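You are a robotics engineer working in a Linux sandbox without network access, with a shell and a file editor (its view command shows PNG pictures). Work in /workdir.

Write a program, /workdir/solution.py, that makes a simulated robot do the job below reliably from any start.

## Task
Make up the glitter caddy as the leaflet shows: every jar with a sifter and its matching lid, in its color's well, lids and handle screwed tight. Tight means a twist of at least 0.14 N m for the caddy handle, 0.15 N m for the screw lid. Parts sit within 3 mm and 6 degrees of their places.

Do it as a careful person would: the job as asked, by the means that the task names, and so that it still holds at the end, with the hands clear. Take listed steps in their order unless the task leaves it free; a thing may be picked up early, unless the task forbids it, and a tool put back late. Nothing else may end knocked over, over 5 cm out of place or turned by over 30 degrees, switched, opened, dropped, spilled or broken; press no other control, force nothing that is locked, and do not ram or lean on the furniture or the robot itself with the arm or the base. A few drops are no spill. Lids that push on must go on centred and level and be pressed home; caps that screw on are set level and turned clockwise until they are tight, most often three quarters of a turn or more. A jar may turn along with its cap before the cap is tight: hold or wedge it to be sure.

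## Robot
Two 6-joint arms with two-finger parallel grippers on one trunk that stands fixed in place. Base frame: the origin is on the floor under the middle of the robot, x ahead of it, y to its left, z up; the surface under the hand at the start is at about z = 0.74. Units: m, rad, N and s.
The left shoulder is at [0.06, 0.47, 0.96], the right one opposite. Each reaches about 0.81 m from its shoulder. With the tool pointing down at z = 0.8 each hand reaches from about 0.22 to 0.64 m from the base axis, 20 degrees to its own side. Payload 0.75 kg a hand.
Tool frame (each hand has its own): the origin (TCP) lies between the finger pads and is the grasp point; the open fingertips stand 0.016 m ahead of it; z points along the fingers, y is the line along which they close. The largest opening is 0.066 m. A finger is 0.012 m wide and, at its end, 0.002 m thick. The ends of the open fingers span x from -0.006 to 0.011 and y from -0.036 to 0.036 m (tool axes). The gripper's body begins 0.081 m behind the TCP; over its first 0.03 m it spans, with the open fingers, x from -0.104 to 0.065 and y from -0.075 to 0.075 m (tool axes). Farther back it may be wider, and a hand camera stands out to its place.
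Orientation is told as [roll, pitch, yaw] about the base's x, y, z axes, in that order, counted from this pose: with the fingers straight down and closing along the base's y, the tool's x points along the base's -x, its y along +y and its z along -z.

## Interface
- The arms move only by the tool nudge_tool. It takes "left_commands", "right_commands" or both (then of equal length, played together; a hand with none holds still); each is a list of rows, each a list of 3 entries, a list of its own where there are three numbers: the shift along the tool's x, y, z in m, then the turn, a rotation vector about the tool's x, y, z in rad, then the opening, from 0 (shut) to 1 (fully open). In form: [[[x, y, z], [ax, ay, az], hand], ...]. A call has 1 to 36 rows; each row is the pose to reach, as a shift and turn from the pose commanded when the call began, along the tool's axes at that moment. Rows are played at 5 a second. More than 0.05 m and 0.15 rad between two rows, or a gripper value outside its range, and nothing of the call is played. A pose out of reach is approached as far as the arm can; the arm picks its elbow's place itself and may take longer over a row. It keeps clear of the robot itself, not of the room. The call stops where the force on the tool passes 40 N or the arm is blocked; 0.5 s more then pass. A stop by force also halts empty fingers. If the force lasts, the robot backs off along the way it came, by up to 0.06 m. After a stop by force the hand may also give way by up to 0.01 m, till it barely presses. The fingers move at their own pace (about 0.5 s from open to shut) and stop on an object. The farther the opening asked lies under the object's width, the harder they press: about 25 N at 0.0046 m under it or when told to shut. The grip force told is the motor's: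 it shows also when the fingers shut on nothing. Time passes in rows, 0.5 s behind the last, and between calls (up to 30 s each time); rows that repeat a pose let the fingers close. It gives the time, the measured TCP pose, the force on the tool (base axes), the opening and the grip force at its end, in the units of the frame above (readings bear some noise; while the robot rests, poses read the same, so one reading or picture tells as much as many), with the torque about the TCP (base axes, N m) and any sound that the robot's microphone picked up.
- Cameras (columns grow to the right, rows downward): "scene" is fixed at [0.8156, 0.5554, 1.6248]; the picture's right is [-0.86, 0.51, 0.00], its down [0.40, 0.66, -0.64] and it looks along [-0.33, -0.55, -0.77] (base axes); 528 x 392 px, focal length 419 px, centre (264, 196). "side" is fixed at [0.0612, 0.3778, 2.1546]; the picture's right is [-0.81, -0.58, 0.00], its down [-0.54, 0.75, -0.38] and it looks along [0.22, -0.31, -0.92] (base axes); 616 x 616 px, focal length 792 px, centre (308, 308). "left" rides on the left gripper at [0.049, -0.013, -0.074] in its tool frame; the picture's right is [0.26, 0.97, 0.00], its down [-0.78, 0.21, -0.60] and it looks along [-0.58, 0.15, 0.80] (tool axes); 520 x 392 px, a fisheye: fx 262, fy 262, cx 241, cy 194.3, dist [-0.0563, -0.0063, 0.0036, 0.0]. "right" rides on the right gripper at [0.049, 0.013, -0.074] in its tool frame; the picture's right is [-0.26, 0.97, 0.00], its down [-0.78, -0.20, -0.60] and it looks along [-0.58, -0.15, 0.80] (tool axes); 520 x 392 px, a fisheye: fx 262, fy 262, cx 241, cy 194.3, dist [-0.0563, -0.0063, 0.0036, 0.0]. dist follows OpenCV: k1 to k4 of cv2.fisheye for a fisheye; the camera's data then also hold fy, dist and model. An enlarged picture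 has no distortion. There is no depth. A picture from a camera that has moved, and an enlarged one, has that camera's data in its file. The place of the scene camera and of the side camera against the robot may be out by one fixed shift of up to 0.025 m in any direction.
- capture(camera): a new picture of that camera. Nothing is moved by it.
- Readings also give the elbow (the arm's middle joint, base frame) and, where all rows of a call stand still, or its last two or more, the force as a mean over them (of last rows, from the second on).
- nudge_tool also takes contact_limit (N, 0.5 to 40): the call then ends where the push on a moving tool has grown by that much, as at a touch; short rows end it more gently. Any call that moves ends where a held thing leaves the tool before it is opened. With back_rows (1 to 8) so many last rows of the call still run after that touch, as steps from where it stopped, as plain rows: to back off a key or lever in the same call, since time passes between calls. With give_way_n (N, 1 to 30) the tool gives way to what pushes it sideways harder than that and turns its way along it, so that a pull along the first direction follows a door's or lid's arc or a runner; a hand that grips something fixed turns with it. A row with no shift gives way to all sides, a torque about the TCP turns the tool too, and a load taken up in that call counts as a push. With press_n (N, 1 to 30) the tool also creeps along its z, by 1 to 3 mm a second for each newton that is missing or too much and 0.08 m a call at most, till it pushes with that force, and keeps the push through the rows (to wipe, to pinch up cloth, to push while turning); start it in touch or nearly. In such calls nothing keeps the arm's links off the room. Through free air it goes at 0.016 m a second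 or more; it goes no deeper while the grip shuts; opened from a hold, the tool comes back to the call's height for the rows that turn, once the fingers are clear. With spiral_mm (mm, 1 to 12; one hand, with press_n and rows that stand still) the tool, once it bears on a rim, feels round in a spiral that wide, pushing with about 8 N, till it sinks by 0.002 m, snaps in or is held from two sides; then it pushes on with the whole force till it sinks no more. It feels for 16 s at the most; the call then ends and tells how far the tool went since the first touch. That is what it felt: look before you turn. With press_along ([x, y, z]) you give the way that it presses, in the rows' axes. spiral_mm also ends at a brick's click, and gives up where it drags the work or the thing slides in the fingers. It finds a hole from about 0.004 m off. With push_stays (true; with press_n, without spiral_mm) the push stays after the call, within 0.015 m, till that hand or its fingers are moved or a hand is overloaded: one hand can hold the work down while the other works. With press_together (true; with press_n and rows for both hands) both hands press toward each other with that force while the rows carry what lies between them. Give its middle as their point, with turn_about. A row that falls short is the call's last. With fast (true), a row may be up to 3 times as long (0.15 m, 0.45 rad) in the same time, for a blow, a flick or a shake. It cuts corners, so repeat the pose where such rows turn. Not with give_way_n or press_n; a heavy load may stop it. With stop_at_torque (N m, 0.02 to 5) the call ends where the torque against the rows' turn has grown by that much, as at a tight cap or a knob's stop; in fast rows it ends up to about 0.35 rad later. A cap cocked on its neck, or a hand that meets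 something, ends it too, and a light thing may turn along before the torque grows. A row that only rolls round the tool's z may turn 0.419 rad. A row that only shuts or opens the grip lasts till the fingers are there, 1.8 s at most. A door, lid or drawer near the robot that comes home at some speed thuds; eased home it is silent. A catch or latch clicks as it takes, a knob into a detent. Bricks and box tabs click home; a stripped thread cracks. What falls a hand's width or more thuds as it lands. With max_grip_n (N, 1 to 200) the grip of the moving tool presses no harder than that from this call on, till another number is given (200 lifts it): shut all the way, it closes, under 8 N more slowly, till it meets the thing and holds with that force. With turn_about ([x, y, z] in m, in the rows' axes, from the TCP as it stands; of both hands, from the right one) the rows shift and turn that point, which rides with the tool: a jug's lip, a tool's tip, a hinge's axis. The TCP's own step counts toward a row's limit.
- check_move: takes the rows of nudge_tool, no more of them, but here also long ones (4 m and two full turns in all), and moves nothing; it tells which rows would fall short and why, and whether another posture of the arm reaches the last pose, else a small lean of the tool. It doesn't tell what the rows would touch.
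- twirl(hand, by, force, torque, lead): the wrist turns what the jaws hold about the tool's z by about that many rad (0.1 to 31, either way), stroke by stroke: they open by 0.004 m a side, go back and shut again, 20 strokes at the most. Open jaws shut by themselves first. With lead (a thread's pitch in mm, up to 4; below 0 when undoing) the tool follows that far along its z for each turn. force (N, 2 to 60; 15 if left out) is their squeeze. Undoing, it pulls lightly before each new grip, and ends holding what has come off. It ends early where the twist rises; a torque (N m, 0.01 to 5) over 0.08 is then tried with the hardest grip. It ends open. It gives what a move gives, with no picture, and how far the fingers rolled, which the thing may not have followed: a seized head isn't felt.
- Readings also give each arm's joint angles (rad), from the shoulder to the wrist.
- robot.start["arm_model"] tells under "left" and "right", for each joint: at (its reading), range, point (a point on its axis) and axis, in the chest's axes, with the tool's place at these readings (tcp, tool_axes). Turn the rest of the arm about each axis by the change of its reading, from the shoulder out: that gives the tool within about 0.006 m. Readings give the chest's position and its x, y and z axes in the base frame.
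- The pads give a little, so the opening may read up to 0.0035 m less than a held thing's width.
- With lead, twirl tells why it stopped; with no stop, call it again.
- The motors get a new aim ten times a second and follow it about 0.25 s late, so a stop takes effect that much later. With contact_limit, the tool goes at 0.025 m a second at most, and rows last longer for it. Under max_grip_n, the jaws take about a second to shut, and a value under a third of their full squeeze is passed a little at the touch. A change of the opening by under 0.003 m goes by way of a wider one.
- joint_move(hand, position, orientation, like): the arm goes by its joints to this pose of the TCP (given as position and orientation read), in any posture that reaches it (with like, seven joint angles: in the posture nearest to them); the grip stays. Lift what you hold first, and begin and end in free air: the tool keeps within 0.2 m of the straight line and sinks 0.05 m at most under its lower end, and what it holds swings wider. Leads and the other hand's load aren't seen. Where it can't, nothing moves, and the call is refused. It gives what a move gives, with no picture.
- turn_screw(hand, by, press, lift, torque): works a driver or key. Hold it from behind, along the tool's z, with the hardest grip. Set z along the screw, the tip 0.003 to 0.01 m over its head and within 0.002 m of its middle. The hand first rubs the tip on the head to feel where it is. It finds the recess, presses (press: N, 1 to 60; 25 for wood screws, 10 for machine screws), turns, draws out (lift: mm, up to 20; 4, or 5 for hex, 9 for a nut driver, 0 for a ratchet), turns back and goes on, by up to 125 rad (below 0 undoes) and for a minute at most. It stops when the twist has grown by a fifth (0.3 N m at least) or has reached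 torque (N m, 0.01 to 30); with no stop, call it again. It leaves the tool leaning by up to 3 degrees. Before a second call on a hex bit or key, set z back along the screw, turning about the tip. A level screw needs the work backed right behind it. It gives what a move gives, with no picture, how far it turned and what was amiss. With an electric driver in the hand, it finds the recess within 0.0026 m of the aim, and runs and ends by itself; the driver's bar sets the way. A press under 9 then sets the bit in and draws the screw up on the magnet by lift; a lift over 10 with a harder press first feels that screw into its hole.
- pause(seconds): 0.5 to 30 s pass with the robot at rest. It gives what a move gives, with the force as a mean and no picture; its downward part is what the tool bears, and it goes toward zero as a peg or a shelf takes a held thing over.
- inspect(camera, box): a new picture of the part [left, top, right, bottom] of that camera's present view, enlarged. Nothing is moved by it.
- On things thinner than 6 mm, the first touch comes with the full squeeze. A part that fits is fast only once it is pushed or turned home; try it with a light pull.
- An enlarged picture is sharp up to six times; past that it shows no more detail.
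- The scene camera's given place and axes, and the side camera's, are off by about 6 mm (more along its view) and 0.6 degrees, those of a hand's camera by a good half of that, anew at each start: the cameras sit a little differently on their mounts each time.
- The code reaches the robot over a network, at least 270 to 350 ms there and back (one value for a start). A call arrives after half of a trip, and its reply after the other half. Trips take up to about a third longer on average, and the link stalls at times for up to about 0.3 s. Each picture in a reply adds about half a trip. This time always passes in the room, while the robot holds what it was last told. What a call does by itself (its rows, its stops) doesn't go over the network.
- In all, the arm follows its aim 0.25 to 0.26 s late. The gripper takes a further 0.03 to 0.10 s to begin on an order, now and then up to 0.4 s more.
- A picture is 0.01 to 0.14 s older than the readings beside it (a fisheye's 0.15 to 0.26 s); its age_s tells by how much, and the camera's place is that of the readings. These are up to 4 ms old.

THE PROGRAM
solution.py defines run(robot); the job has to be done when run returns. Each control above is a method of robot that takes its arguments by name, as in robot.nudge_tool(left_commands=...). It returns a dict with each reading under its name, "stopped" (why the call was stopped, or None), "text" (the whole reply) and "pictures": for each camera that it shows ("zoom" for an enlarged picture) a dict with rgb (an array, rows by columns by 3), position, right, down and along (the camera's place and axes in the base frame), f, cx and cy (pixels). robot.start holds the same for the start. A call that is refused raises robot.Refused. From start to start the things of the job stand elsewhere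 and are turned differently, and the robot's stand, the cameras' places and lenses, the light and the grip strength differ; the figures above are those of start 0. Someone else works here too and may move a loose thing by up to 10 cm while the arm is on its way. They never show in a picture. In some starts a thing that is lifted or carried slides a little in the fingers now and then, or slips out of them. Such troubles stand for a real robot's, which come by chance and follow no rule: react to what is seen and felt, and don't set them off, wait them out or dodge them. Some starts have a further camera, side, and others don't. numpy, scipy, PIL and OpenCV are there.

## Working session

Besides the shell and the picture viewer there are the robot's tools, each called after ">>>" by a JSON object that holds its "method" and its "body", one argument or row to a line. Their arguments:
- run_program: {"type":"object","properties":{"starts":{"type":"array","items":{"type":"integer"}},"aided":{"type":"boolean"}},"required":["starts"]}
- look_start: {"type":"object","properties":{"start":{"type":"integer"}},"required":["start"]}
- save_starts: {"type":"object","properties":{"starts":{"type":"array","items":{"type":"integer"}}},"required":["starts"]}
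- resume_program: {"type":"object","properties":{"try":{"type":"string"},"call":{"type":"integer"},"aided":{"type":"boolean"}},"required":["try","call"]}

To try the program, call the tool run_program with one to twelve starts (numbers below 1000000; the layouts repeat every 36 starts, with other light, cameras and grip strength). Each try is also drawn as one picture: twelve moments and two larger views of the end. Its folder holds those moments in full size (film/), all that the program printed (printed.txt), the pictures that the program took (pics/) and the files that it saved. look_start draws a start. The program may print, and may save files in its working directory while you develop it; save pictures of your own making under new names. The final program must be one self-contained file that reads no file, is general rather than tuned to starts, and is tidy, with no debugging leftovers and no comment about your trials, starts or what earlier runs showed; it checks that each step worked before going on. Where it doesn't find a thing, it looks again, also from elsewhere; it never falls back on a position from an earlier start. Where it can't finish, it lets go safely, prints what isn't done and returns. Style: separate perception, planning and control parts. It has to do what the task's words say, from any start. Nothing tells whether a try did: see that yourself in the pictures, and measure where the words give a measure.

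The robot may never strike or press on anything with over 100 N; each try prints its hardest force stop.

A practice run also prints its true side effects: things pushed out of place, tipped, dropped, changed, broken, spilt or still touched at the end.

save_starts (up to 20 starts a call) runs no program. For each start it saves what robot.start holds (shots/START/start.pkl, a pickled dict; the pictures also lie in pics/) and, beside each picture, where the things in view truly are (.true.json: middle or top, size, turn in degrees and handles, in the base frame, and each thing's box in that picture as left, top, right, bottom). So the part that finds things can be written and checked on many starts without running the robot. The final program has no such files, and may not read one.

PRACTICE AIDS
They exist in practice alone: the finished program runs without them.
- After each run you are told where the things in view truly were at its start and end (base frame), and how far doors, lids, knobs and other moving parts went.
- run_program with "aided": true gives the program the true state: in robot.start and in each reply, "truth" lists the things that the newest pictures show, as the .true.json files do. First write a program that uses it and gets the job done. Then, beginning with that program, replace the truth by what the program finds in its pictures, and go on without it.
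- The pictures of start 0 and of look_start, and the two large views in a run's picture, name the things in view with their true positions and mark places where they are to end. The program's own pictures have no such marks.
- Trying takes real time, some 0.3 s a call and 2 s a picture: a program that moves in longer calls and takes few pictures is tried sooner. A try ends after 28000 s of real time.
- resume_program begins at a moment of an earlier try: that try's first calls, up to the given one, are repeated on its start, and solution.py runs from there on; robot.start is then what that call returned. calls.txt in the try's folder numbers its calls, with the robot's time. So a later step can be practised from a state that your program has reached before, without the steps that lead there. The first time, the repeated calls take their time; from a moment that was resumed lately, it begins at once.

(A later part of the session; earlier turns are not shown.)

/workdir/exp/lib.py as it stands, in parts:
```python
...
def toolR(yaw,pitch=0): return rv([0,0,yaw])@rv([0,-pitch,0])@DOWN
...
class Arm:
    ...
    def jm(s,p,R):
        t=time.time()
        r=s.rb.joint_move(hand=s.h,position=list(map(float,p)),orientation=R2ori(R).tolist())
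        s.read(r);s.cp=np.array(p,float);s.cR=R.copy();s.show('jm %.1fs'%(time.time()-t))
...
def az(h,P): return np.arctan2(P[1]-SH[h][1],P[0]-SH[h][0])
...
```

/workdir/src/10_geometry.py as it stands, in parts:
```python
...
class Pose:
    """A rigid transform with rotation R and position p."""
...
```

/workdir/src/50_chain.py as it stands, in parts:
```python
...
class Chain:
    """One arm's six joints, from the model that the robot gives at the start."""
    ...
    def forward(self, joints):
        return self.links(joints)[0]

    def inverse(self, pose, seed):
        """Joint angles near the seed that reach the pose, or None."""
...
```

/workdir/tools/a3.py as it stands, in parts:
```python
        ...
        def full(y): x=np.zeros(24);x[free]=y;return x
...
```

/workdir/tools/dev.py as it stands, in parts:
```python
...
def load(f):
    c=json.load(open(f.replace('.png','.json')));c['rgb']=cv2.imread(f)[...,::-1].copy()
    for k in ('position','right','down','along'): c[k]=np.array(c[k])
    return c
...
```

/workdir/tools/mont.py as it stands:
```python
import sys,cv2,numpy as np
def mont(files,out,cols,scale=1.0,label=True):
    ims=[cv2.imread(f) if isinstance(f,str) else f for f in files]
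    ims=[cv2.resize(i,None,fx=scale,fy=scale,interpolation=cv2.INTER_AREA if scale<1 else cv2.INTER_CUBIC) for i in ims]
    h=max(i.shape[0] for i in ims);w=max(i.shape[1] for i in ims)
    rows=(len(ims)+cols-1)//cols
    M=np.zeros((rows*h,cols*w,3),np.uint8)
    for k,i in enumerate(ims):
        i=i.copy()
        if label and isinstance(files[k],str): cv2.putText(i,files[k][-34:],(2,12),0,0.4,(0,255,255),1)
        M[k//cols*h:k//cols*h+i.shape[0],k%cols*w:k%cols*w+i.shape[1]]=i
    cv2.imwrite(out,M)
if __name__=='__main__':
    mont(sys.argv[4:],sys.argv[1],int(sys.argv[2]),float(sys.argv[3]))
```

```bash
cd /workdir && ls && ls src exp tools runs && cat exp/lib.py && cat exp/e3.py
```

```text
exp
pics
runs
shots
solution.py
src
start0
tools
view
exp:
e1.py
e2.py
e3.py
lib.py

runs:
003_start2
005_start10
005_start2
005_start9
006_start4
007_start4
008_start0
008_start10
008_start4

src:
00_head.py
10_geometry.py
20_parts.py
30_view.py
32_fit.py
34_caddy.py
50_chain.py

tools:
a1.py
a3.py
colstat.py
dev.py
kin.py
lay.py
mont.py
ortho.py
pnp0.py
t_caddy.py
t_caddy2.py
import numpy as np, time, pickle
from scipy.spatial.transform import Rotation as Rot
np.set_printoptions(precision=2,suppress=True,linewidth=200)
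DOWN=np.diag([-1.,1,-1])
def rv(v): return Rot.from_rotvec(v).as_matrix()
def lg(R): return Rot.from_matrix(R).as_rotvec()
def ori2R(o): return Rot.from_euler('xyz',o).as_matrix()@DOWN
def R2ori(R): return Rot.from_matrix(R@DOWN.T).as_euler('xyz')
def toolR(yaw,pitch=0): return rv([0,0,yaw])@rv([0,-pitch,0])@DOWN
SH={'left':np.array([.06,.47,.96]),'right':np.array([.06,-.47,.96])}
class Arm:
    def __init__(s,robot,h):
        s.rb=robot;s.h=h;s.read(robot.start);s.cp=s.p.copy();s.cR=s.R.copy();s.g=min(1,s.gap/0.066) if s.gf<1 else 0
    def read(s,r):
        h=s.h;s.r=r
        s.p=np.array(r[h+'_position']);s.R=ori2R(r[h+'_orientation']);s.F=np.array(r[h+'_wrist_force']);s.T=np.array(r[h+'_ft_torque'])
        s.gap=r[h+'_finger_gap'];s.gf=r[h+'_finger_force'];s.q=np.array(r[h+'_joint angles'])
    def extra(s):
        return [l for l in s.r['text'].split('\n') if not l.startswith(('left_','right_','chest','time_s','left joints','right joints'))]
    def show(s,tag=''):
        print(tag,s.h,'t',s.r['time_s'],'p',s.p*1000,'dp',(s.p-s.cp)*1000,'dR',np.degrees(lg(s.R@s.cR.T)),'F',s.F,'T',s.T,'gap %.1f %.1f'%(s.gap*1000,s.gf),s.r['stopped'] or '',s.extra() or '')
    def go(s,p=None,R=None,g=None,step=.04,astep=.13,hold=0,tag='go',**kw):
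        p=s.cp if p is None else np.array(p,float);R=s.cR if R is None else R;g=s.g if g is None else g
        d=s.cR.T@(p-s.cp);w=lg(s.cR.T@R)
        n=max(1,int(np.ceil(max(np.linalg.norm(d)/step,np.linalg.norm(w)/astep))))
        n=min(n,36-hold)
        rows=[[(d*k/n).tolist(),(w*k/n).tolist(),g] for k in list(range(1,n+1))+[n]*hold]
        t=time.time()
        r=s.rb.nudge_tool(**{s.h+'_commands':rows},**kw)
        s.read(r);s.cp=p.copy();s.cR=R.copy();s.g=g
        s.show(tag+' %.1fs'%(time.time()-t))
        return r
    def jm(s,p,R):
        t=time.time()
        r=s.rb.joint_move(hand=s.h,position=list(map(float,p)),orientation=R2ori(R).tolist())
        s.read(r);s.cp=np.array(p,float);s.cR=R.copy();s.show('jm %.1fs'%(time.time()-t))
    def sync(s): s.cp=s.p.copy();s.cR=s.R.copy()
def tr(r,name): return [t for t in r['truth'] if name in t['name']]
def ts(t): return '%s %s yaw %s tilt %s'%(t['name'],t['centre'],t['yaw'],t['tilt'])
def fproj(c,P):
    d=(np.atleast_2d(P)-c['position'])@np.c_[c['right'],c['down'],c['along']]
    if c.get('model')=='fisheye':
        r=np.hypot(d[:,0],d[:,1]);th=np.arctan2(r,d[:,2]);k=c['dist']
        td=th*(1+k[0]*th**2+k[1]*th**4+k[2]*th**6)
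        return np.c_[c['cx']+c['f']*td*d[:,0]/r,c['cy']+c['fy']*td*d[:,1]/r]
    return np.c_[c['cx']+c['f']*d[:,0]/d[:,2],c['cy']+c['f']*d[:,1]/d[:,2]]
def handcam(a):
    s=1 if a.h=='right' else -1
    return dict(position=a.p+a.R@[.049,.013*s,-.074],right=a.R@[-.26*s,.966,0],down=a.R@[-.78,-.205*s,-.597],along=a.R@[-.577,-.152*s,.802],f=262,fy=262,cx=241,cy=194.3,dist=[-0.0563,-0.0063,0.0036,0],model='fisheye')
def zoom(robot,name,c,P,rad,W=520,H=392):
    u,v=fproj(c,P)[0];h=c['f']*rad/np.linalg.norm(P-c['position'])
    box=[max(0,int(u-h)),max(0,int(v-h)),min(W,int(u+h)),min(H,int(v+h))]
    r=robot.inspect(camera=name,box=box);z=r['pictures']['zoom']
    print('zoom',name,box,z['f'],z['cx'],z['cy'],z['rgb'].shape,np.degrees(np.arccos(min(1,z['along']@c['along']))))
    return z
def look(a,P,rad): return zoom(a.rb,a.h,handcam(a),np.array(P),rad)
def az(h,P): return np.arctan2(P[1]-SH[h][1],P[0]-SH[h][0])
import builtins
_log=open('log.txt','w')
def print(*a): builtins.print(*a,file=_log,flush=True)
def run(robot):
    L=Arm(robot,'left');A=Arm(robot,'right')
    b=robot.start['truth'][0];C=np.array(b['centre'])+[0,0,.005]
    log=[];rng=np.random.default_rng(0)
    def snap(a):
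        z=look(a,C,.11);log.append(dict(h=a.h,p=a.p,R=a.R,q=a.q,cam=z,cp=a.cp,cR=a.cR,F=a.F,T=a.T))
    L.go([.3,.45,1.0],toolR(0))
    a=A;s=az(a.h,C)
    for k in range(26):
        while 1:
            y=s+rng.uniform(-1.3,1.3);pi=rng.uniform(-.15,.45);R=toolR(y,pi)@rv([rng.uniform(-.2,.2),0,0])
            p=C-R@(np.array([.049,.013,-.074])+rng.uniform(.18,.36)*np.array([-.35,-.09,.93]))
            w=p-.2*R[:,2]
            if np.linalg.norm(w-SH[a.h])<.585 and p[2]>.84 and p[0]<.52 and p[2]<1.0: break
        a.go(p,R);snap(a)
    R=toolR(s,0.1);p=C-R@(np.array([.049,.013,-.074])+.22*np.array([-.4,-.1,.9]))
    for d in ([.02,0,0],[-.02,0,0],[0,.02,0],[0,-.02,0],[0,0,.03],[0,0,-.03]):
        a.go(p+d,R);a.go(p,R);snap(a)
    for d in np.r_[np.eye(3),-np.eye(3)]*.12:
        a.go(p,R@rv(d));a.go(p,R);snap(a)
    for g in (1,.7,.4,.2):
        for h in (L,A): h.go(g=g,hold=2);robot.inspect(camera=h.h,box=[120,60,360,300])
    pickle.dump((log,robot.start['arm_model'],b),open('log.pkl','wb'))
```

```bash
cd /workdir && cat src/*.py && cat tools/dev.py && cat tools/a3.py && cat tools/lay.py
```

```text
"""Makes up the glitter caddy: jars, sifters, lids and handle, in the leaflet's order."""

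import itertools
import math
from dataclasses import dataclass, field
from functools import cached_property

import cv2
import numpy as np
from scipy import ndimage
from scipy.optimize import least_squares
from scipy.spatial.transform import Rotation

# ======================================================================
# Geometry
# ======================================================================

UP = np.array([0.0, 0.0, 1.0])
TOOL_DOWN = np.diag([-1.0, 1.0, -1.0])


def norm(v):
    return float(np.linalg.norm(v))


def unit(v):
    v = np.asarray(v, float)
    return v / np.maximum(np.linalg.norm(v, axis=-1, keepdims=True), 1e-12)


def angle_between(a, b):
    return math.acos(min(1.0, max(-1.0, float(unit(a) @ unit(b)))))


def heading(angle):
    """Level unit vector(s) at this angle from the x axis."""
    return np.stack([np.cos(angle), np.sin(angle), np.zeros_like(angle, float)], -1)


def bearing(v):
    return math.atan2(v[1], v[0])


def rotation(vector):
    return cv2.Rodrigues(np.asarray(vector, float))[0]


def rotation_vector(matrix):
    return Rotation.from_matrix(matrix).as_rotvec()


def rotation_onto(a, b):
    """The smallest rotation that turns direction a into direction b."""
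    axis = np.cross(a, b)
    if norm(axis) < 1e-9:
        axis = np.cross(a, [0.6, 0.8, 0.0])
    return rotation(unit(axis) * angle_between(a, b))


class Pose:
    """A rigid transform with rotation R and position p."""

    def __init__(self, R=None, p=(0.0, 0.0, 0.0)):
        self.R = np.eye(3) if R is None else np.asarray(R, float)
        self.p = np.array(p, float)

    @classmethod
    def along(cls, axis, p):
        return cls(rotation_onto(UP, unit(axis)), p)

    @property
    def z(self):
        return self.R[:, 2]

    def __matmul__(self, other):
        if isinstance(other, Pose):
            return Pose(self.R @ other.R, self.R @ other.p + self.p)
        return np.asarray(other, float) @ self.R.T + self.p

    def inverse(self):
        return Pose(self.R.T, -self.R.T @ self.p)

    def shifted(self, shift):
        return Pose(self.R, self.p + shift)

    def raised(self, height):
        return self.shifted(UP * height)

    def stepped(self, step):
        """This pose after a shift and a turn (six numbers) in its own axes."""
        return self @ Pose(rotation(step[3:]), step[:3])

    def step_to(self, other):
        relative = self.inverse() @ other
        return np.r_[relative.p, rotation_vector(relative.R)]

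    def toward(self, other, share):
        return self.stepped(self.step_to(other) * share)

    def turned_about(self, point, R):
        return Pose(R @ self.R, point + R @ (self.p - point))


def tool_axes(yaw, pitch=0.0):
    """Fingers down, facing along yaw, with their tips swung that way by pitch."""
    return rotation([0, 0, yaw]) @ rotation([0, -pitch, 0]) @ TOOL_DOWN


# ======================================================================
# The parts (lengths in metres, heights from each part's foot)
# ======================================================================

COLOURS = ("pink", "gold", "green", "blue", "purple")  # anticlockwise round the caddy

WELL_CIRCLE = 0.062
RING_RADII = (0.024, 0.0315)
CADDY_HEIGHT = 0.022
CADDY_RADIUS = 0.100


def well_centre(colour):
    """Middle of a well's mouth in the caddy's frame, whose origin is at the stud's root."""
    return WELL_CIRCLE * heading(2 * math.pi * COLOURS.index(colour) / 5)


# ======================================================================
# Perception: pictures
# ======================================================================

class View:
    """A picture together with its lens and the pose of its camera."""

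    def __init__(self, picture, pose=None):
        self.rgb = np.asarray(picture["rgb"], np.float32)
        self.height, self.width = self.rgb.shape[:2]
        self.f = float(picture["f"])
        self.centre = np.array([picture["cx"], picture["cy"]]) - 0.5
        fisheye = picture.get("model") == "fisheye"
        self.bend = np.r_[np.asarray(picture["dist"], float)[::-1], 1.0] if fisheye else None
        axes = np.column_stack([picture[k] for k in ("right", "down", "along")])
        self.told_pose = Pose(Rotation.from_matrix(axes).as_matrix(), picture["position"])
        self.pose = pose or self.told_pose

    def project(self, points):
        local = (np.asarray(points, float) - self.pose.p) @ self.pose.R
        across, depth = local[..., :2], local[..., 2:]
        if self.bend is None:
            return self.centre + self.f * across / np.maximum(depth, 1e-4)
        radius = np.maximum(np.linalg.norm(across, axis=-1, keepdims=True), 1e-9)
        angle = np.arctan2(radius, depth)
        return self.centre + self.f * angle * np.polyval(self.bend, angle**2) * across / radius

    def rays(self, pixels):
        across = (np.asarray(pixels, float) - self.centre) / self.f
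        if self.bend is not None:
            radius = np.maximum(np.linalg.norm(across, axis=-1, keepdims=True), 1e-9)
            angle = radius
            for _ in range(8):
                angle = np.minimum(radius / np.polyval(self.bend, angle**2), 1.55)
            across = across / radius * np.tan(angle)
        return unit(np.concatenate([across, np.ones_like(across[..., :1])], -1)) @ self.pose.R.T

    def on_level(self, pixels, z):
        rays = self.rays(pixels)
        return self.pose.p + rays * (z - self.pose.p[2]) / np.minimum(rays[..., 2:], -1e-3)

    def scale(self, point):
        """Pixels to a metre at this point."""
        sight = point - self.pose.p
        return self.f / (norm(sight) if self.bend is not None else max(sight @ self.pose.z, 0.01))

    def shows(self, pixels, margin=0.0):
        limit = np.array([self.width - 1, self.height - 1]) - margin
        return np.all((pixels >= margin) & (pixels <= limit), axis=-1)

    @staticmethod
    def sample(image, pixels):
        grid = np.clip(pixels, -1e4, 1e4).astype(np.float32)
        values = cv2.remap(image, grid.reshape(-1, *grid.shape[-2:]), None, cv2.INTER_LINEAR,
                           borderMode=cv2.BORDER_REPLICATE)
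        return values.reshape(grid.shape[:-1] + image.shape[2:])

    @cached_property
    def smooth(self):
        return cv2.GaussianBlur(self.rgb, (0, 0), 0.7 if self.bend is not None else 1.0)

    @cached_property
    def chroma(self):
        """Red against green and yellow against blue; shadows hardly change them."""
        red, green, blue = cv2.split(np.log(self.smooth + 8))
        return red - green, (red + green) / 2 - blue

    @cached_property
    def strengths(self):
        """For each paint, how strongly every pixel shows it."""
        a, b = self.chroma
        raw = {
            "pink": a - np.abs(b),
            "gold": b - 2.4 * np.abs(a),
            "green": -a - 2.0 * np.maximum(-b, 0) - 0.5 * np.maximum(b, 0) - 0.05,
            "blue": -0.55 * a - 0.83 * b - np.abs(0.83 * a - 0.55 * b) - 0.08,
            "purple": 0.6 * a - 0.8 * b - np.abs(0.8 * a + 0.6 * b),
            "brown": 1.5 * np.minimum(a - 0.5 * b, b - 0.4 * a),
        }
        return {name: np.clip(value, 0, 0.45) for name, value in raw.items()}

    @cached_property
    def blind(self):
        """1 where the black fingers or the rim of the lens hide the room."""
        spread = self.smooth.max(axis=2) - self.smooth.min(axis=2)
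        dark = (self.smooth.max(axis=2) < 48) & (spread < 14)
        dark = cv2.morphologyEx(dark.astype(np.uint8), cv2.MORPH_OPEN, np.ones((5, 5), np.uint8))
        return cv2.dilate(dark, np.ones((5, 5), np.uint8)).astype(np.float32)


# ======================================================================
# Perception: fitting the outline of a known shape to a picture
# ======================================================================

@dataclass
class Outline:
    """Points on the edge of a painted area, with the edge's run and its outer side."""
    points: np.ndarray
    tangents: np.ndarray
    outward: np.ndarray
    paints: np.ndarray

    def __getitem__(self, keep):
        return Outline(self.points[keep], self.tangents[keep], self.outward[keep], self.paints[keep])


class Turned:
    """A solid of revolution, given as (radius, height) pairs in millimetres."""

    def __init__(self, *profile):
        self.radii, self.heights = np.array(profile, float).T / 1000
        self.length = self.heights[-1]
        self.radius = self.radii.max()

    def holds(self, points, margin=0.0):
        height = points[..., 2]
        inside = np.hypot(points[..., 0], points[..., 1]) < np.interp(height, self.heights, self.radii) + margin
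        return inside & (height > self.heights[0] - margin) & (height < self.length + margin)

    def crossed(self, eye, points, margin=0.0, beyond=True):
        """Whether the line of sight to each point (and on, if beyond) runs through the solid."""
        sight = unit(points - eye)
        reach = math.hypot(self.radius, self.length / 2) + margin
        depth = (sight @ (UP * self.length / 2 - eye))[:, None] + np.arange(-reach, reach, 0.001)
        inside = self.holds(eye + depth[..., None] * sight[:, None], margin)
        if not beyond:
            inside &= depth < np.linalg.norm(points - eye, axis=1)[:, None]
        return inside.any(axis=1)

    def outline(self, eye, paint, spacing=0.0015):
        points, tangents, outward = [], [], []
        for radius, height in zip(self.radii, self.heights):
            radial = heading(np.arange(0, 2 * math.pi, spacing / radius))
            points.append(radius * radial + UP * height)
            tangents.append(np.cross(UP, radial))
            outward.append(radial + UP * (height / self.length - 0.5))
        for i in range(len(self.radii) - 1):
            (r0, r1), (h0, h1) = self.radii[i:i + 2], self.heights[i:i + 2]
            slope = (r1 - r0) / (h1 - h0)
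            cosine = (r0 + slope * (eye[2] - h0)) / max(math.hypot(eye[0], eye[1]), 1e-6)
            if abs(cosine) < 1:
                shares = np.linspace(0, 1, int((h1 - h0) / spacing) + 3)[1:-1, None]
                for side in (-1, 1):
                    radial = heading(bearing(eye) + side * math.acos(cosine))
                    run = (r1 - r0) * radial + (h1 - h0) * UP
                    points.append(r0 * radial + h0 * UP + shares * run)
                    tangents.append(np.tile(unit(run), (len(shares), 1)))
                    outward.append(np.tile(unit(radial - slope * UP), (len(shares), 1)))
        points, tangents, outward = (np.concatenate(x) for x in (points, tangents, outward))
        across = unit(np.cross(tangents, points - eye))
        across *= np.where(np.sum(across * outward, axis=1) < 0, -1, 1)[:, None]
        free = ~(self.crossed(eye, points + 0.0003 * across) | self.crossed(eye, points + 0.0012 * across))
        return Outline(points, tangents, across, np.full(len(points), paint))[free]


def ring_outline(count=48):
    """The outer edges of the caddy's five painted rings."""
    radial = np.tile(heading(np.arange(count) * 2 * math.pi / count), (5, 1))
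    centres = np.repeat([well_centre(colour) for colour in COLOURS], count, axis=0)
    return Outline(centres + RING_RADII[1] * radial, np.cross(UP, radial), radial, np.repeat(COLOURS, count))


def trace_edges(view, outline, pose, reach):
    """Searches across the outline for where each paint ends.

    Returns the pixels found, the search directions, whether each point could
    be seen at all and whether it has a clear edge."""
    pixels = view.project(pose @ outline.points)
    run = unit(view.project(pose @ (outline.points + 1e-4 * outline.tangents)) - pixels)
    normals = run[:, ::-1] * [1, -1]
    away = view.project(pose @ (outline.points + 1e-4 * outline.outward)) - pixels
    normals *= np.where(np.sum(normals * away, axis=1) < 0, -1, 1)[:, None]

    scale = view.scale(pose.p)
    width = int(np.clip(0.0018 * scale, 2, 7))
    span = max(2, int(reach * scale))
    offsets = np.arange(-span - width - 4, span + width + 5)
    lines = pixels[:, None] + offsets[:, None] * normals[:, None]
    strength = np.zeros(lines.shape[:2], np.float32)
    for paint in set(outline.paints):
        chosen = outline.paints == paint
        strength[chosen] = view.sample(view.strengths[paint], lines[chosen])
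    drop = ndimage.correlate1d(strength, np.r_[np.ones(width), 0, -np.ones(width)] / width, axis=1)
    nearness = np.where(np.abs(offsets) <= span, 1 - 0.4 * (offsets / span) ** 2, np.nan)
    best = np.nanargmax(drop * nearness + 1e-4 * nearness, axis=1)
    rows = np.arange(len(best))

    colours = view.sample(view.smooth, lines[rows[:, None], best[:, None] + np.arange(-3, 5)])
    slope = np.linalg.norm(np.diff(colours, axis=1), axis=2) ** 3 + 1e-6
    fine = offsets[best] + slope @ np.arange(-2.5, 4) / slope.sum(axis=1)
    found = pixels + fine[:, None] * normals

    seen = view.shows(pixels, 4) & (view.sample(view.blind, pixels) < 0.5)
    clear = (drop[rows, best] > 0.06) & view.shows(found, 4) & (view.sample(view.blind, found + 2 * normals) < 0.5)
    return found, normals, seen, clear


@dataclass
class Fit:
    pose: Pose
    support: float  # share of the visible outline that lies on an edge
    visible: float  # share of the outline that the picture shows


def fit_outline(view, shape, pose, reaches, prior=None):
    """Moves a pose till shape(eye), its outline, lies on the picture's edges.

    prior(pose) may add residuals, in standard deviations."""
    for reach in reaches:
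        outline = shape(pose.inverse() @ view.pose.p)
        if len(outline.points) < 12:
            return Fit(pose, 0.0, 0.0)
        found, normals, seen, clear = trace_edges(view, outline, pose, reach)
        if clear.sum() < 12:
            return Fit(pose, 0.0, float(seen.mean()))
        scale = view.scale(pose.p)
        middle = outline.points.mean(axis=0)

        def moved(step):
            R = rotation(step[3:])
            return pose @ Pose(R, middle - R @ middle + step[:3])

        def residuals(step):
            trial = moved(step)
            misses = np.sum((view.project(trial @ outline.points) - found) * normals, axis=1)
            return np.r_[misses, step[:3] / 0.01, step[3:] / 0.15, prior(trial) if prior else []]

        step, count = np.zeros(6), len(found)
        jacobian = np.column_stack([residuals(d) - residuals(step) for d in 1e-5 * np.eye(6)]) / 1e-5
        for softness in (1.0, 0.5, 0.25, 0.15, 0.15):
            error = residuals(step)
            tolerance = max(0.7, softness * reach * scale)
            weights = np.ones(len(error))
            weights[:count] = 0.25 * clear / (1 + (error[:count] / tolerance) ** 2) ** 2 / tolerance
            weighted = jacobian.T * weights
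            step = step - np.linalg.solve(weighted @ jacobian, weighted @ error)
        on_edge = clear & seen & (np.abs(residuals(step)[:count]) < max(1.0, 0.0004 * scale))
        pose = moved(step)
    return Fit(pose, on_edge.sum() / max(1, seen.sum()), float(seen.mean()))


def level_grid(xs, ys, z):
    x, y = np.meshgrid(xs, ys, indexing="ij")
    return np.stack([x, y, np.full_like(x, z)], -1)


def find_caddy(view, z):
    """Looks for the five rings anywhere on the level z; gives a rough pose."""
    cell = 0.004
    grid = level_grid(np.arange(0.15, 0.80, cell), np.arange(-0.55, 0.55, cell), z)
    pixels = view.project(grid)
    disc = cv2.getStructuringElement(cv2.MORPH_ELLIPSE, (15, 15)).astype(np.float32)
    maps = [np.sqrt(np.abs(cv2.filter2D(np.minimum(view.sample(view.strengths[colour], pixels), 0.2) * view.shows(pixels), -1, disc)))
            for colour in COLOURS]
    best = (-1.0, None)
    for yaw in np.radians(np.arange(0, 360, 5)):
        turn = rotation(UP * yaw)
        total = sum(np.roll(paint, np.rint(-(turn @ well_centre(colour))[:2] / cell).astype(int), (0, 1))
                    for colour, paint in zip(COLOURS, maps))
        if total.max() > best[0]:
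            best = (total.max(), Pose(turn, grid[np.unravel_index(total.argmax(), total.shape)]))
    return best[1]


# ======================================================================
# Planning: the arm's kinematics
# ======================================================================

class Chain:
    """One arm's six joints, from the model that the robot gives at the start."""

    MOVING = [0, 1, 3, 4, 5, 6]

    def __init__(self, model, chest):
        self.zero = np.array(model["at"])[self.MOVING]
        self.limits = np.array(model["range"])[self.MOVING]
        self.points = chest @ np.array(model["point"])[self.MOVING]
        self.axes = unit(np.array(model["axis"])[self.MOVING] @ chest.R.T)
        tool = Rotation.from_matrix(np.array(model["tool_axes"]).T).as_matrix()
        self.tool = chest @ Pose(tool, model["tcp"])
        self.shoulder = self.points[1]

    def links(self, joints):
        """The tool's pose, and each joint's axis and a point on it."""
        frame, axes, points = Pose(), [], []
        for axis, point, angle in zip(self.axes, self.points, joints - self.zero):
            axes.append(frame.R @ axis)
            points.append(frame @ point)
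            R = rotation(axis * angle)
            frame = frame @ Pose(R, point - R @ point)
        return frame @ self.tool, np.array(axes), np.array(points)

    def forward(self, joints):
        return self.links(joints)[0]

    def inverse(self, pose, seed):
        """Joint angles near the seed that reach the pose, or None."""
        joints = np.array(seed, float)
        for _ in range(25):
            tool, axes, points = self.links(joints)
            error = np.r_[pose.p - tool.p, rotation_vector(pose.R @ tool.R.T)]
            if norm(error) < 2e-5:
                return joints
            jacobian = np.r_[np.cross(axes, tool.p - points).T, axes.T]
            step = np.linalg.solve(jacobian.T @ jacobian + 1e-5 * np.eye(6), jacobian.T @ error)
            joints += step * min(1.0, 0.6 / np.abs(step).max())
        return None


import sys,glob,json,pickle,os
sys.path.insert(0,'/workdir/tools')
for _f in sorted(glob.glob('/workdir/src/*.py')): exec(compile(open(_f).read(),_f,'exec'))
from mont import mont
np.set_printoptions(precision=2,suppress=True,linewidth=200)
def load(f):
    c=json.load(open(f.replace('.png','.json')));c['rgb']=cv2.imread(f)[...,::-1].copy()
    for k in ('position','right','down','along'): c[k]=np.array(c[k])
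    return c
def dots(im,uv,col=(0,0,255),s=1,r=1):
    for u,v in uv:
        if np.isfinite(u+v) and abs(u)<5000 and abs(v)<5000: cv2.circle(im,(int(((u+.5)*s-.5)*8),int(((v+.5)*s-.5)*8)),r*6,col,-1,cv2.LINE_AA,3)
    return im
def bgr(v,s=1): return cv2.resize(v.rgb[...,::-1].astype(np.uint8),None,fx=s,fy=s,interpolation=cv2.INTER_CUBIC)
exec(open('/workdir/tools/dev.py').read())
for d in sys.argv[1:]:
    log,am,b=pickle.load(open(d+'/log.pkl','rb'));K=Chain(am['right'],Pose(None,[0,0,.96]))
    R0=rotation([0,0,np.radians(b['yaw']+90)]);C0=Pose(R0,np.array(b['centre'])+[0,0,.005]-.0059*R0[:,0]);o=ring_outline();D=[]
    for e in log:
        v=View(e['cam']);F=fit_outline(v,lambda e:o,find_caddy(v,.77),[.012,.008,.005,.003,.002,.0015,.0015])
        if F.support>.8: D.append((e['q'][K.MOVING],v.pose,v.pose.inverse()@F.pose,e))
        else: print('bad',F.support,F.visible)
    print(d,len(D),np.std([(Pose(x[3]['R'],x[3]['p']).inverse()@x[1]).p for x in D],axis=0)*1000)
    def res(x):
        out=[]
        for q,told,rel,e in D:
            T,A,P=K.links(q)
            m=np.einsum('ij,ij->i',A,np.cross(P[5]-P+.05*T.z,-UP))
            cam=K.forward(q+x[12:18]+x[18:24]*m)@T.inverse()@told.stepped(x[6:12])
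            out.append(C0.stepped(x[:6]).step_to(cam@rel))
        return np.array(out)*[1000,1000,1000,57.3,57.3,57.3]
    for name,free in (('X',range(12)),('X+dq',[*range(12),13,14,15,16]),('X+dq+flex',[*range(12),13,14,15,16,19,20,21,22])):
        free=list(free)
        def full(y): x=np.zeros(24);x[free]=y;return x
        r=least_squares(lambda y:np.r_[(res(full(y))*[1,1,1,2,2,2]).ravel(),y*3],np.zeros(len(free)));x=full(r.x)
        print(name,'rms',np.sqrt((res(x)**2).mean(0)),'C',x[:3]*1000,np.degrees(x[3:6]),'X',x[6:9]*1000,np.degrees(x[9:12]),'dq',np.degrees(x[13:17]),np.degrees(x[19:23]))
    print(res(x)[-12:].T)
import pickle,json,glob,numpy as np
for s in range(36):
    d=pickle.load(open(f'shots/{s}/start.pkl','rb'))
    T={}
    for f in glob.glob(f'shots/{s}/pics/*.true.json'):
        for t in json.load(open(f))['things']:
            T[(t['name'],tuple(t['centre']))]=t
    print('==',s,list(d['pictures']),d['left_position'],d['right_position'],d['chest position'],d['arm_model']['left']['point'][1], d['pictures']['scene']['position'],d['pictures']['scene']['f'],d['pictures']['scene']['rgb'].shape,d['pictures']['left']['f'],d['pictures']['left'].get('model'))
    for n in sorted(set(k[0] for k in T)):
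        print('   ',n,[ (t['centre'],t['tilt']) if t['tilt'] else t['centre'] for k,t in T.items() if k[0]==n], set(tuple(t['size']) for k,t in T.items() if k[0]==n))
```

```bash
cd /workdir && cat > tools/map.py <<'EOF'
import pickle,json,glob,numpy as np,cv2,sys
ims=[]
for s in range(36):
    T={}
    for f in glob.glob(f'shots/{s}/pics/*.true.json'):
        for t in json.load(open(f))['things']:
            T[(t['name'],tuple(t['centre']))]=t
    S=280;im=np.full((int(.65*S),int(1.3*S),3),255,np.uint8)
    P=lambda p:(int((.6-p[1])*S),int((.85-p[0])*S))
    for y in (.47,-.47): cv2.circle(im,P((.06,y)),int(.57*S),(200,200,200),1)
    for (n,c),t in T.items():
        col=(0,0,255) if 'jar' in n else (255,0,0) if 'lid' in n else (0,160,0) if 'sifter' in n else (0,0,0) if 'handle' in n else (0,160,200)
        r=.1 if 'base' in n else t['size'][0]/2
        cv2.circle(im,P(c),int(r*S),col,-1 if t['tilt']>3 else 1,cv2.LINE_AA)
    cv2.putText(im,str(s),(3,15),0,.5,(0,0,0));im[-1]=0;im[:,-1]=0
    ims.append(im)
cv2.imwrite('view/map.png',np.vstack([np.hstack(ims[i:i+4]) for i in range(0,36,4)]))
EOF
python3 tools/map.py && echo ok
```

```text
ok
```

View /workdir/start0/pics/000_side.png

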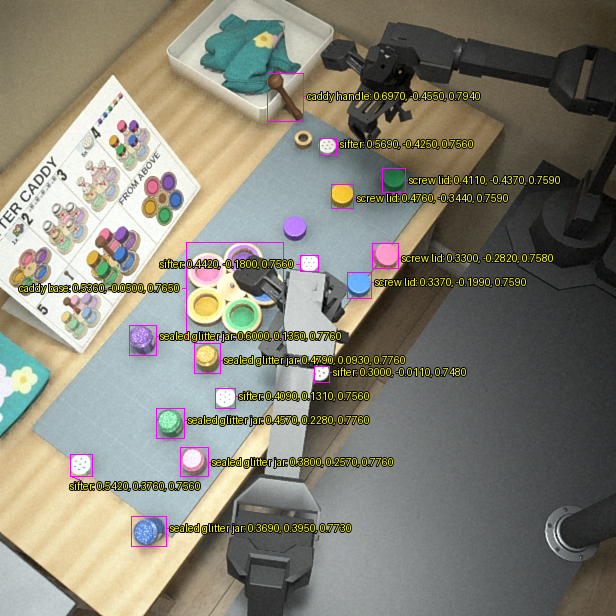

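View /workdir/view/map.png

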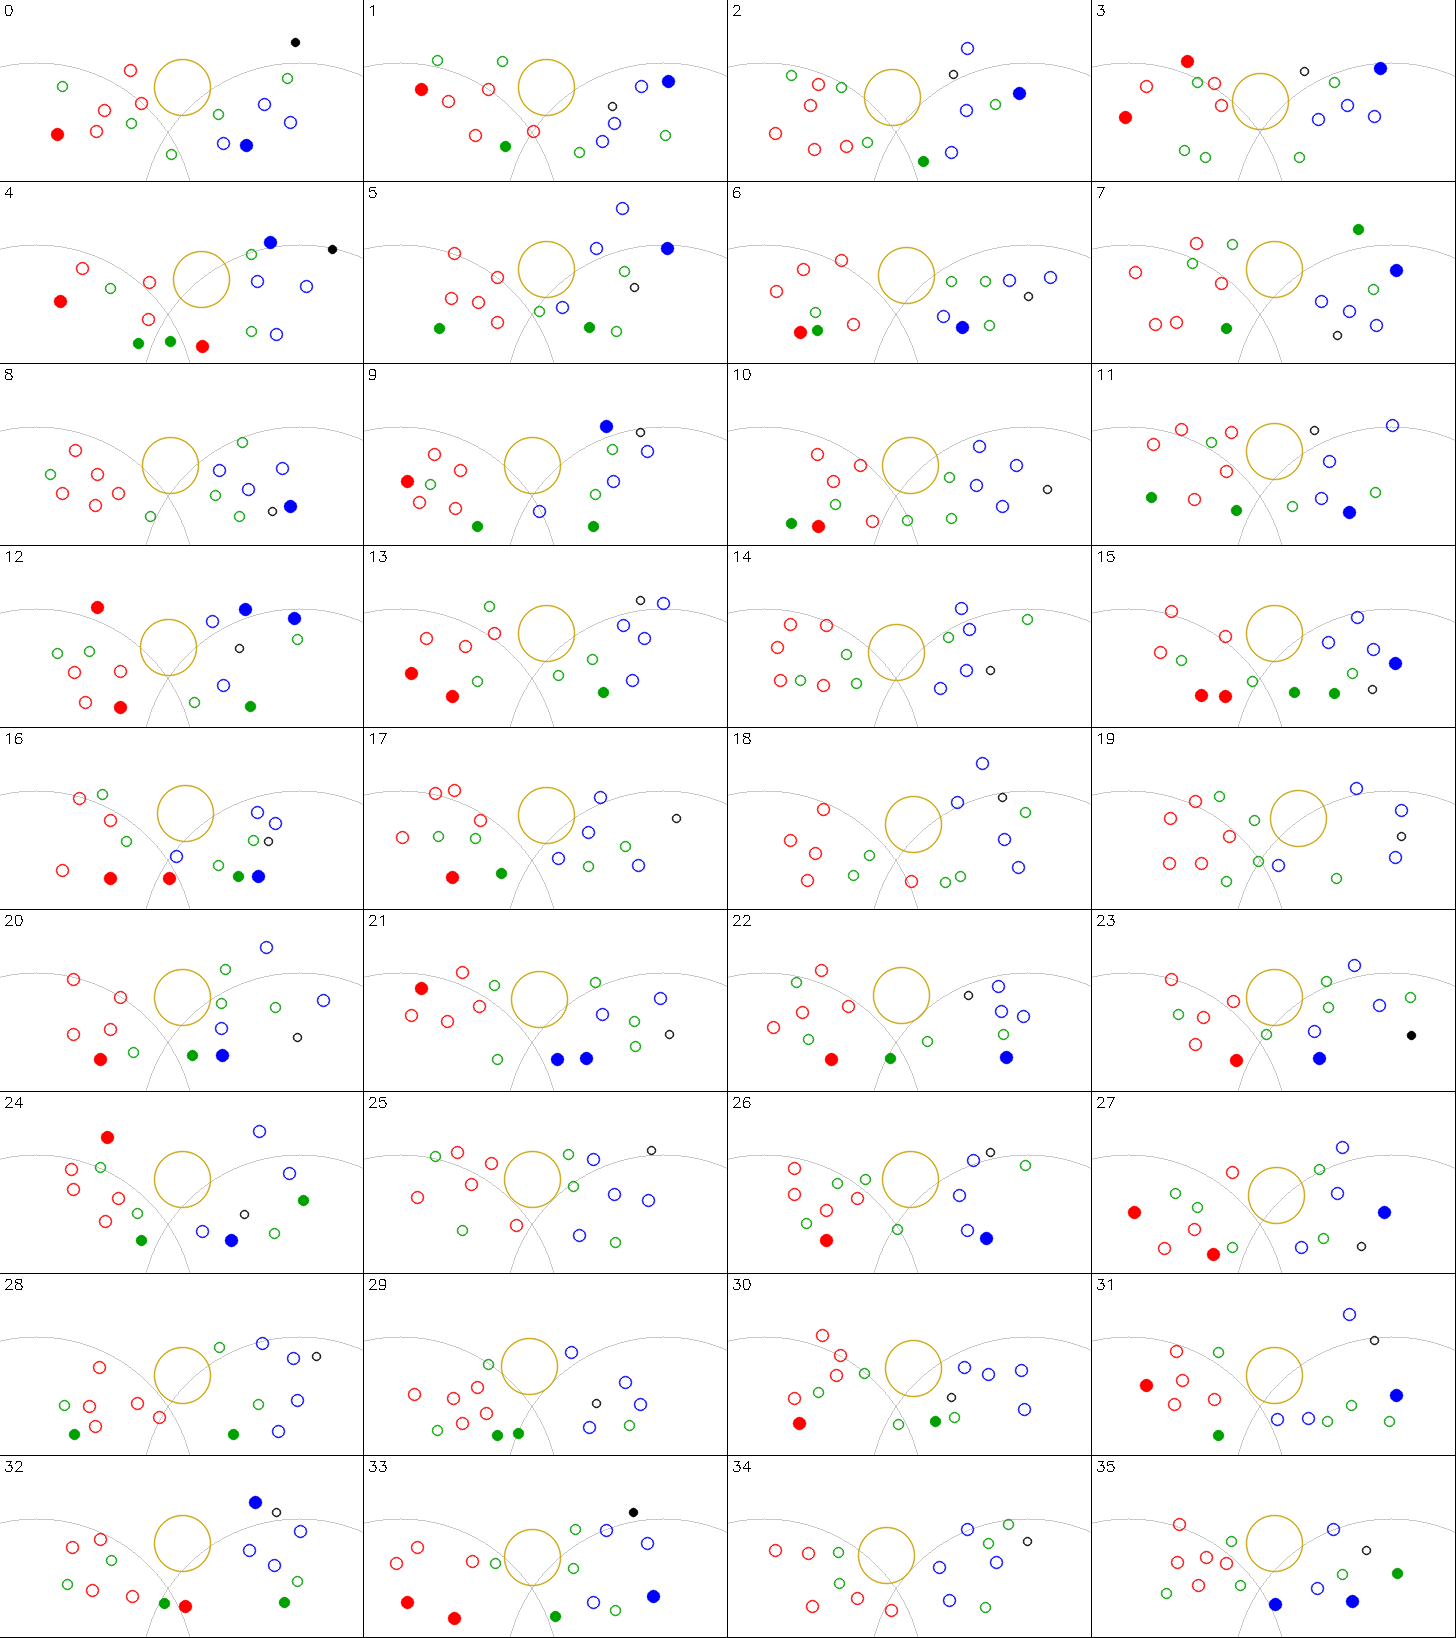

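```bash
cd /workdir && cat > exp/e4.py <<'EOF'
def run(robot):
    A=Arm(robot,'right');K=Chain(robot.start['arm_model']['right'],Pose(None,robot.start['chest position']))
    log=[]
    for P in ([.42,-.09,.90],):
        R=toolR(az('right',P)+.5);A.jm(P,R)
        q0=K.inverse(Pose(R,P),A.q[K.MOVING])
        def go(d,**k):
            T=K.forward(q0+np.radians(d));A.go(T.p,T.R,**k)
            log.append(np.r_[d,np.degrees(A.q[K.MOVING]-q0),A.F,A.T,A.r['time_s']])
        w=np.array([.5,1,1,.5,.6,.5])
        for s in list(range(0,9))+list(range(7,-12,-1))+list(range(-10,1)): go(w*s*.3)
        for k in range(3): go(w*0,hold=10)
        for s in (3,3,0,0,-3,-3,0,0,6,0,-6,0): go(w*s)
        for s in (3,0,-3,0): go(w*s,step=.005)
    pickle.dump(np.array(log),open('log.pkl','wb'))
EOF
cat src/00_head.py src/10_geometry.py src/50_chain.py exp/lib.py exp/e4.py > solution.py
```

```text
(no output)
```

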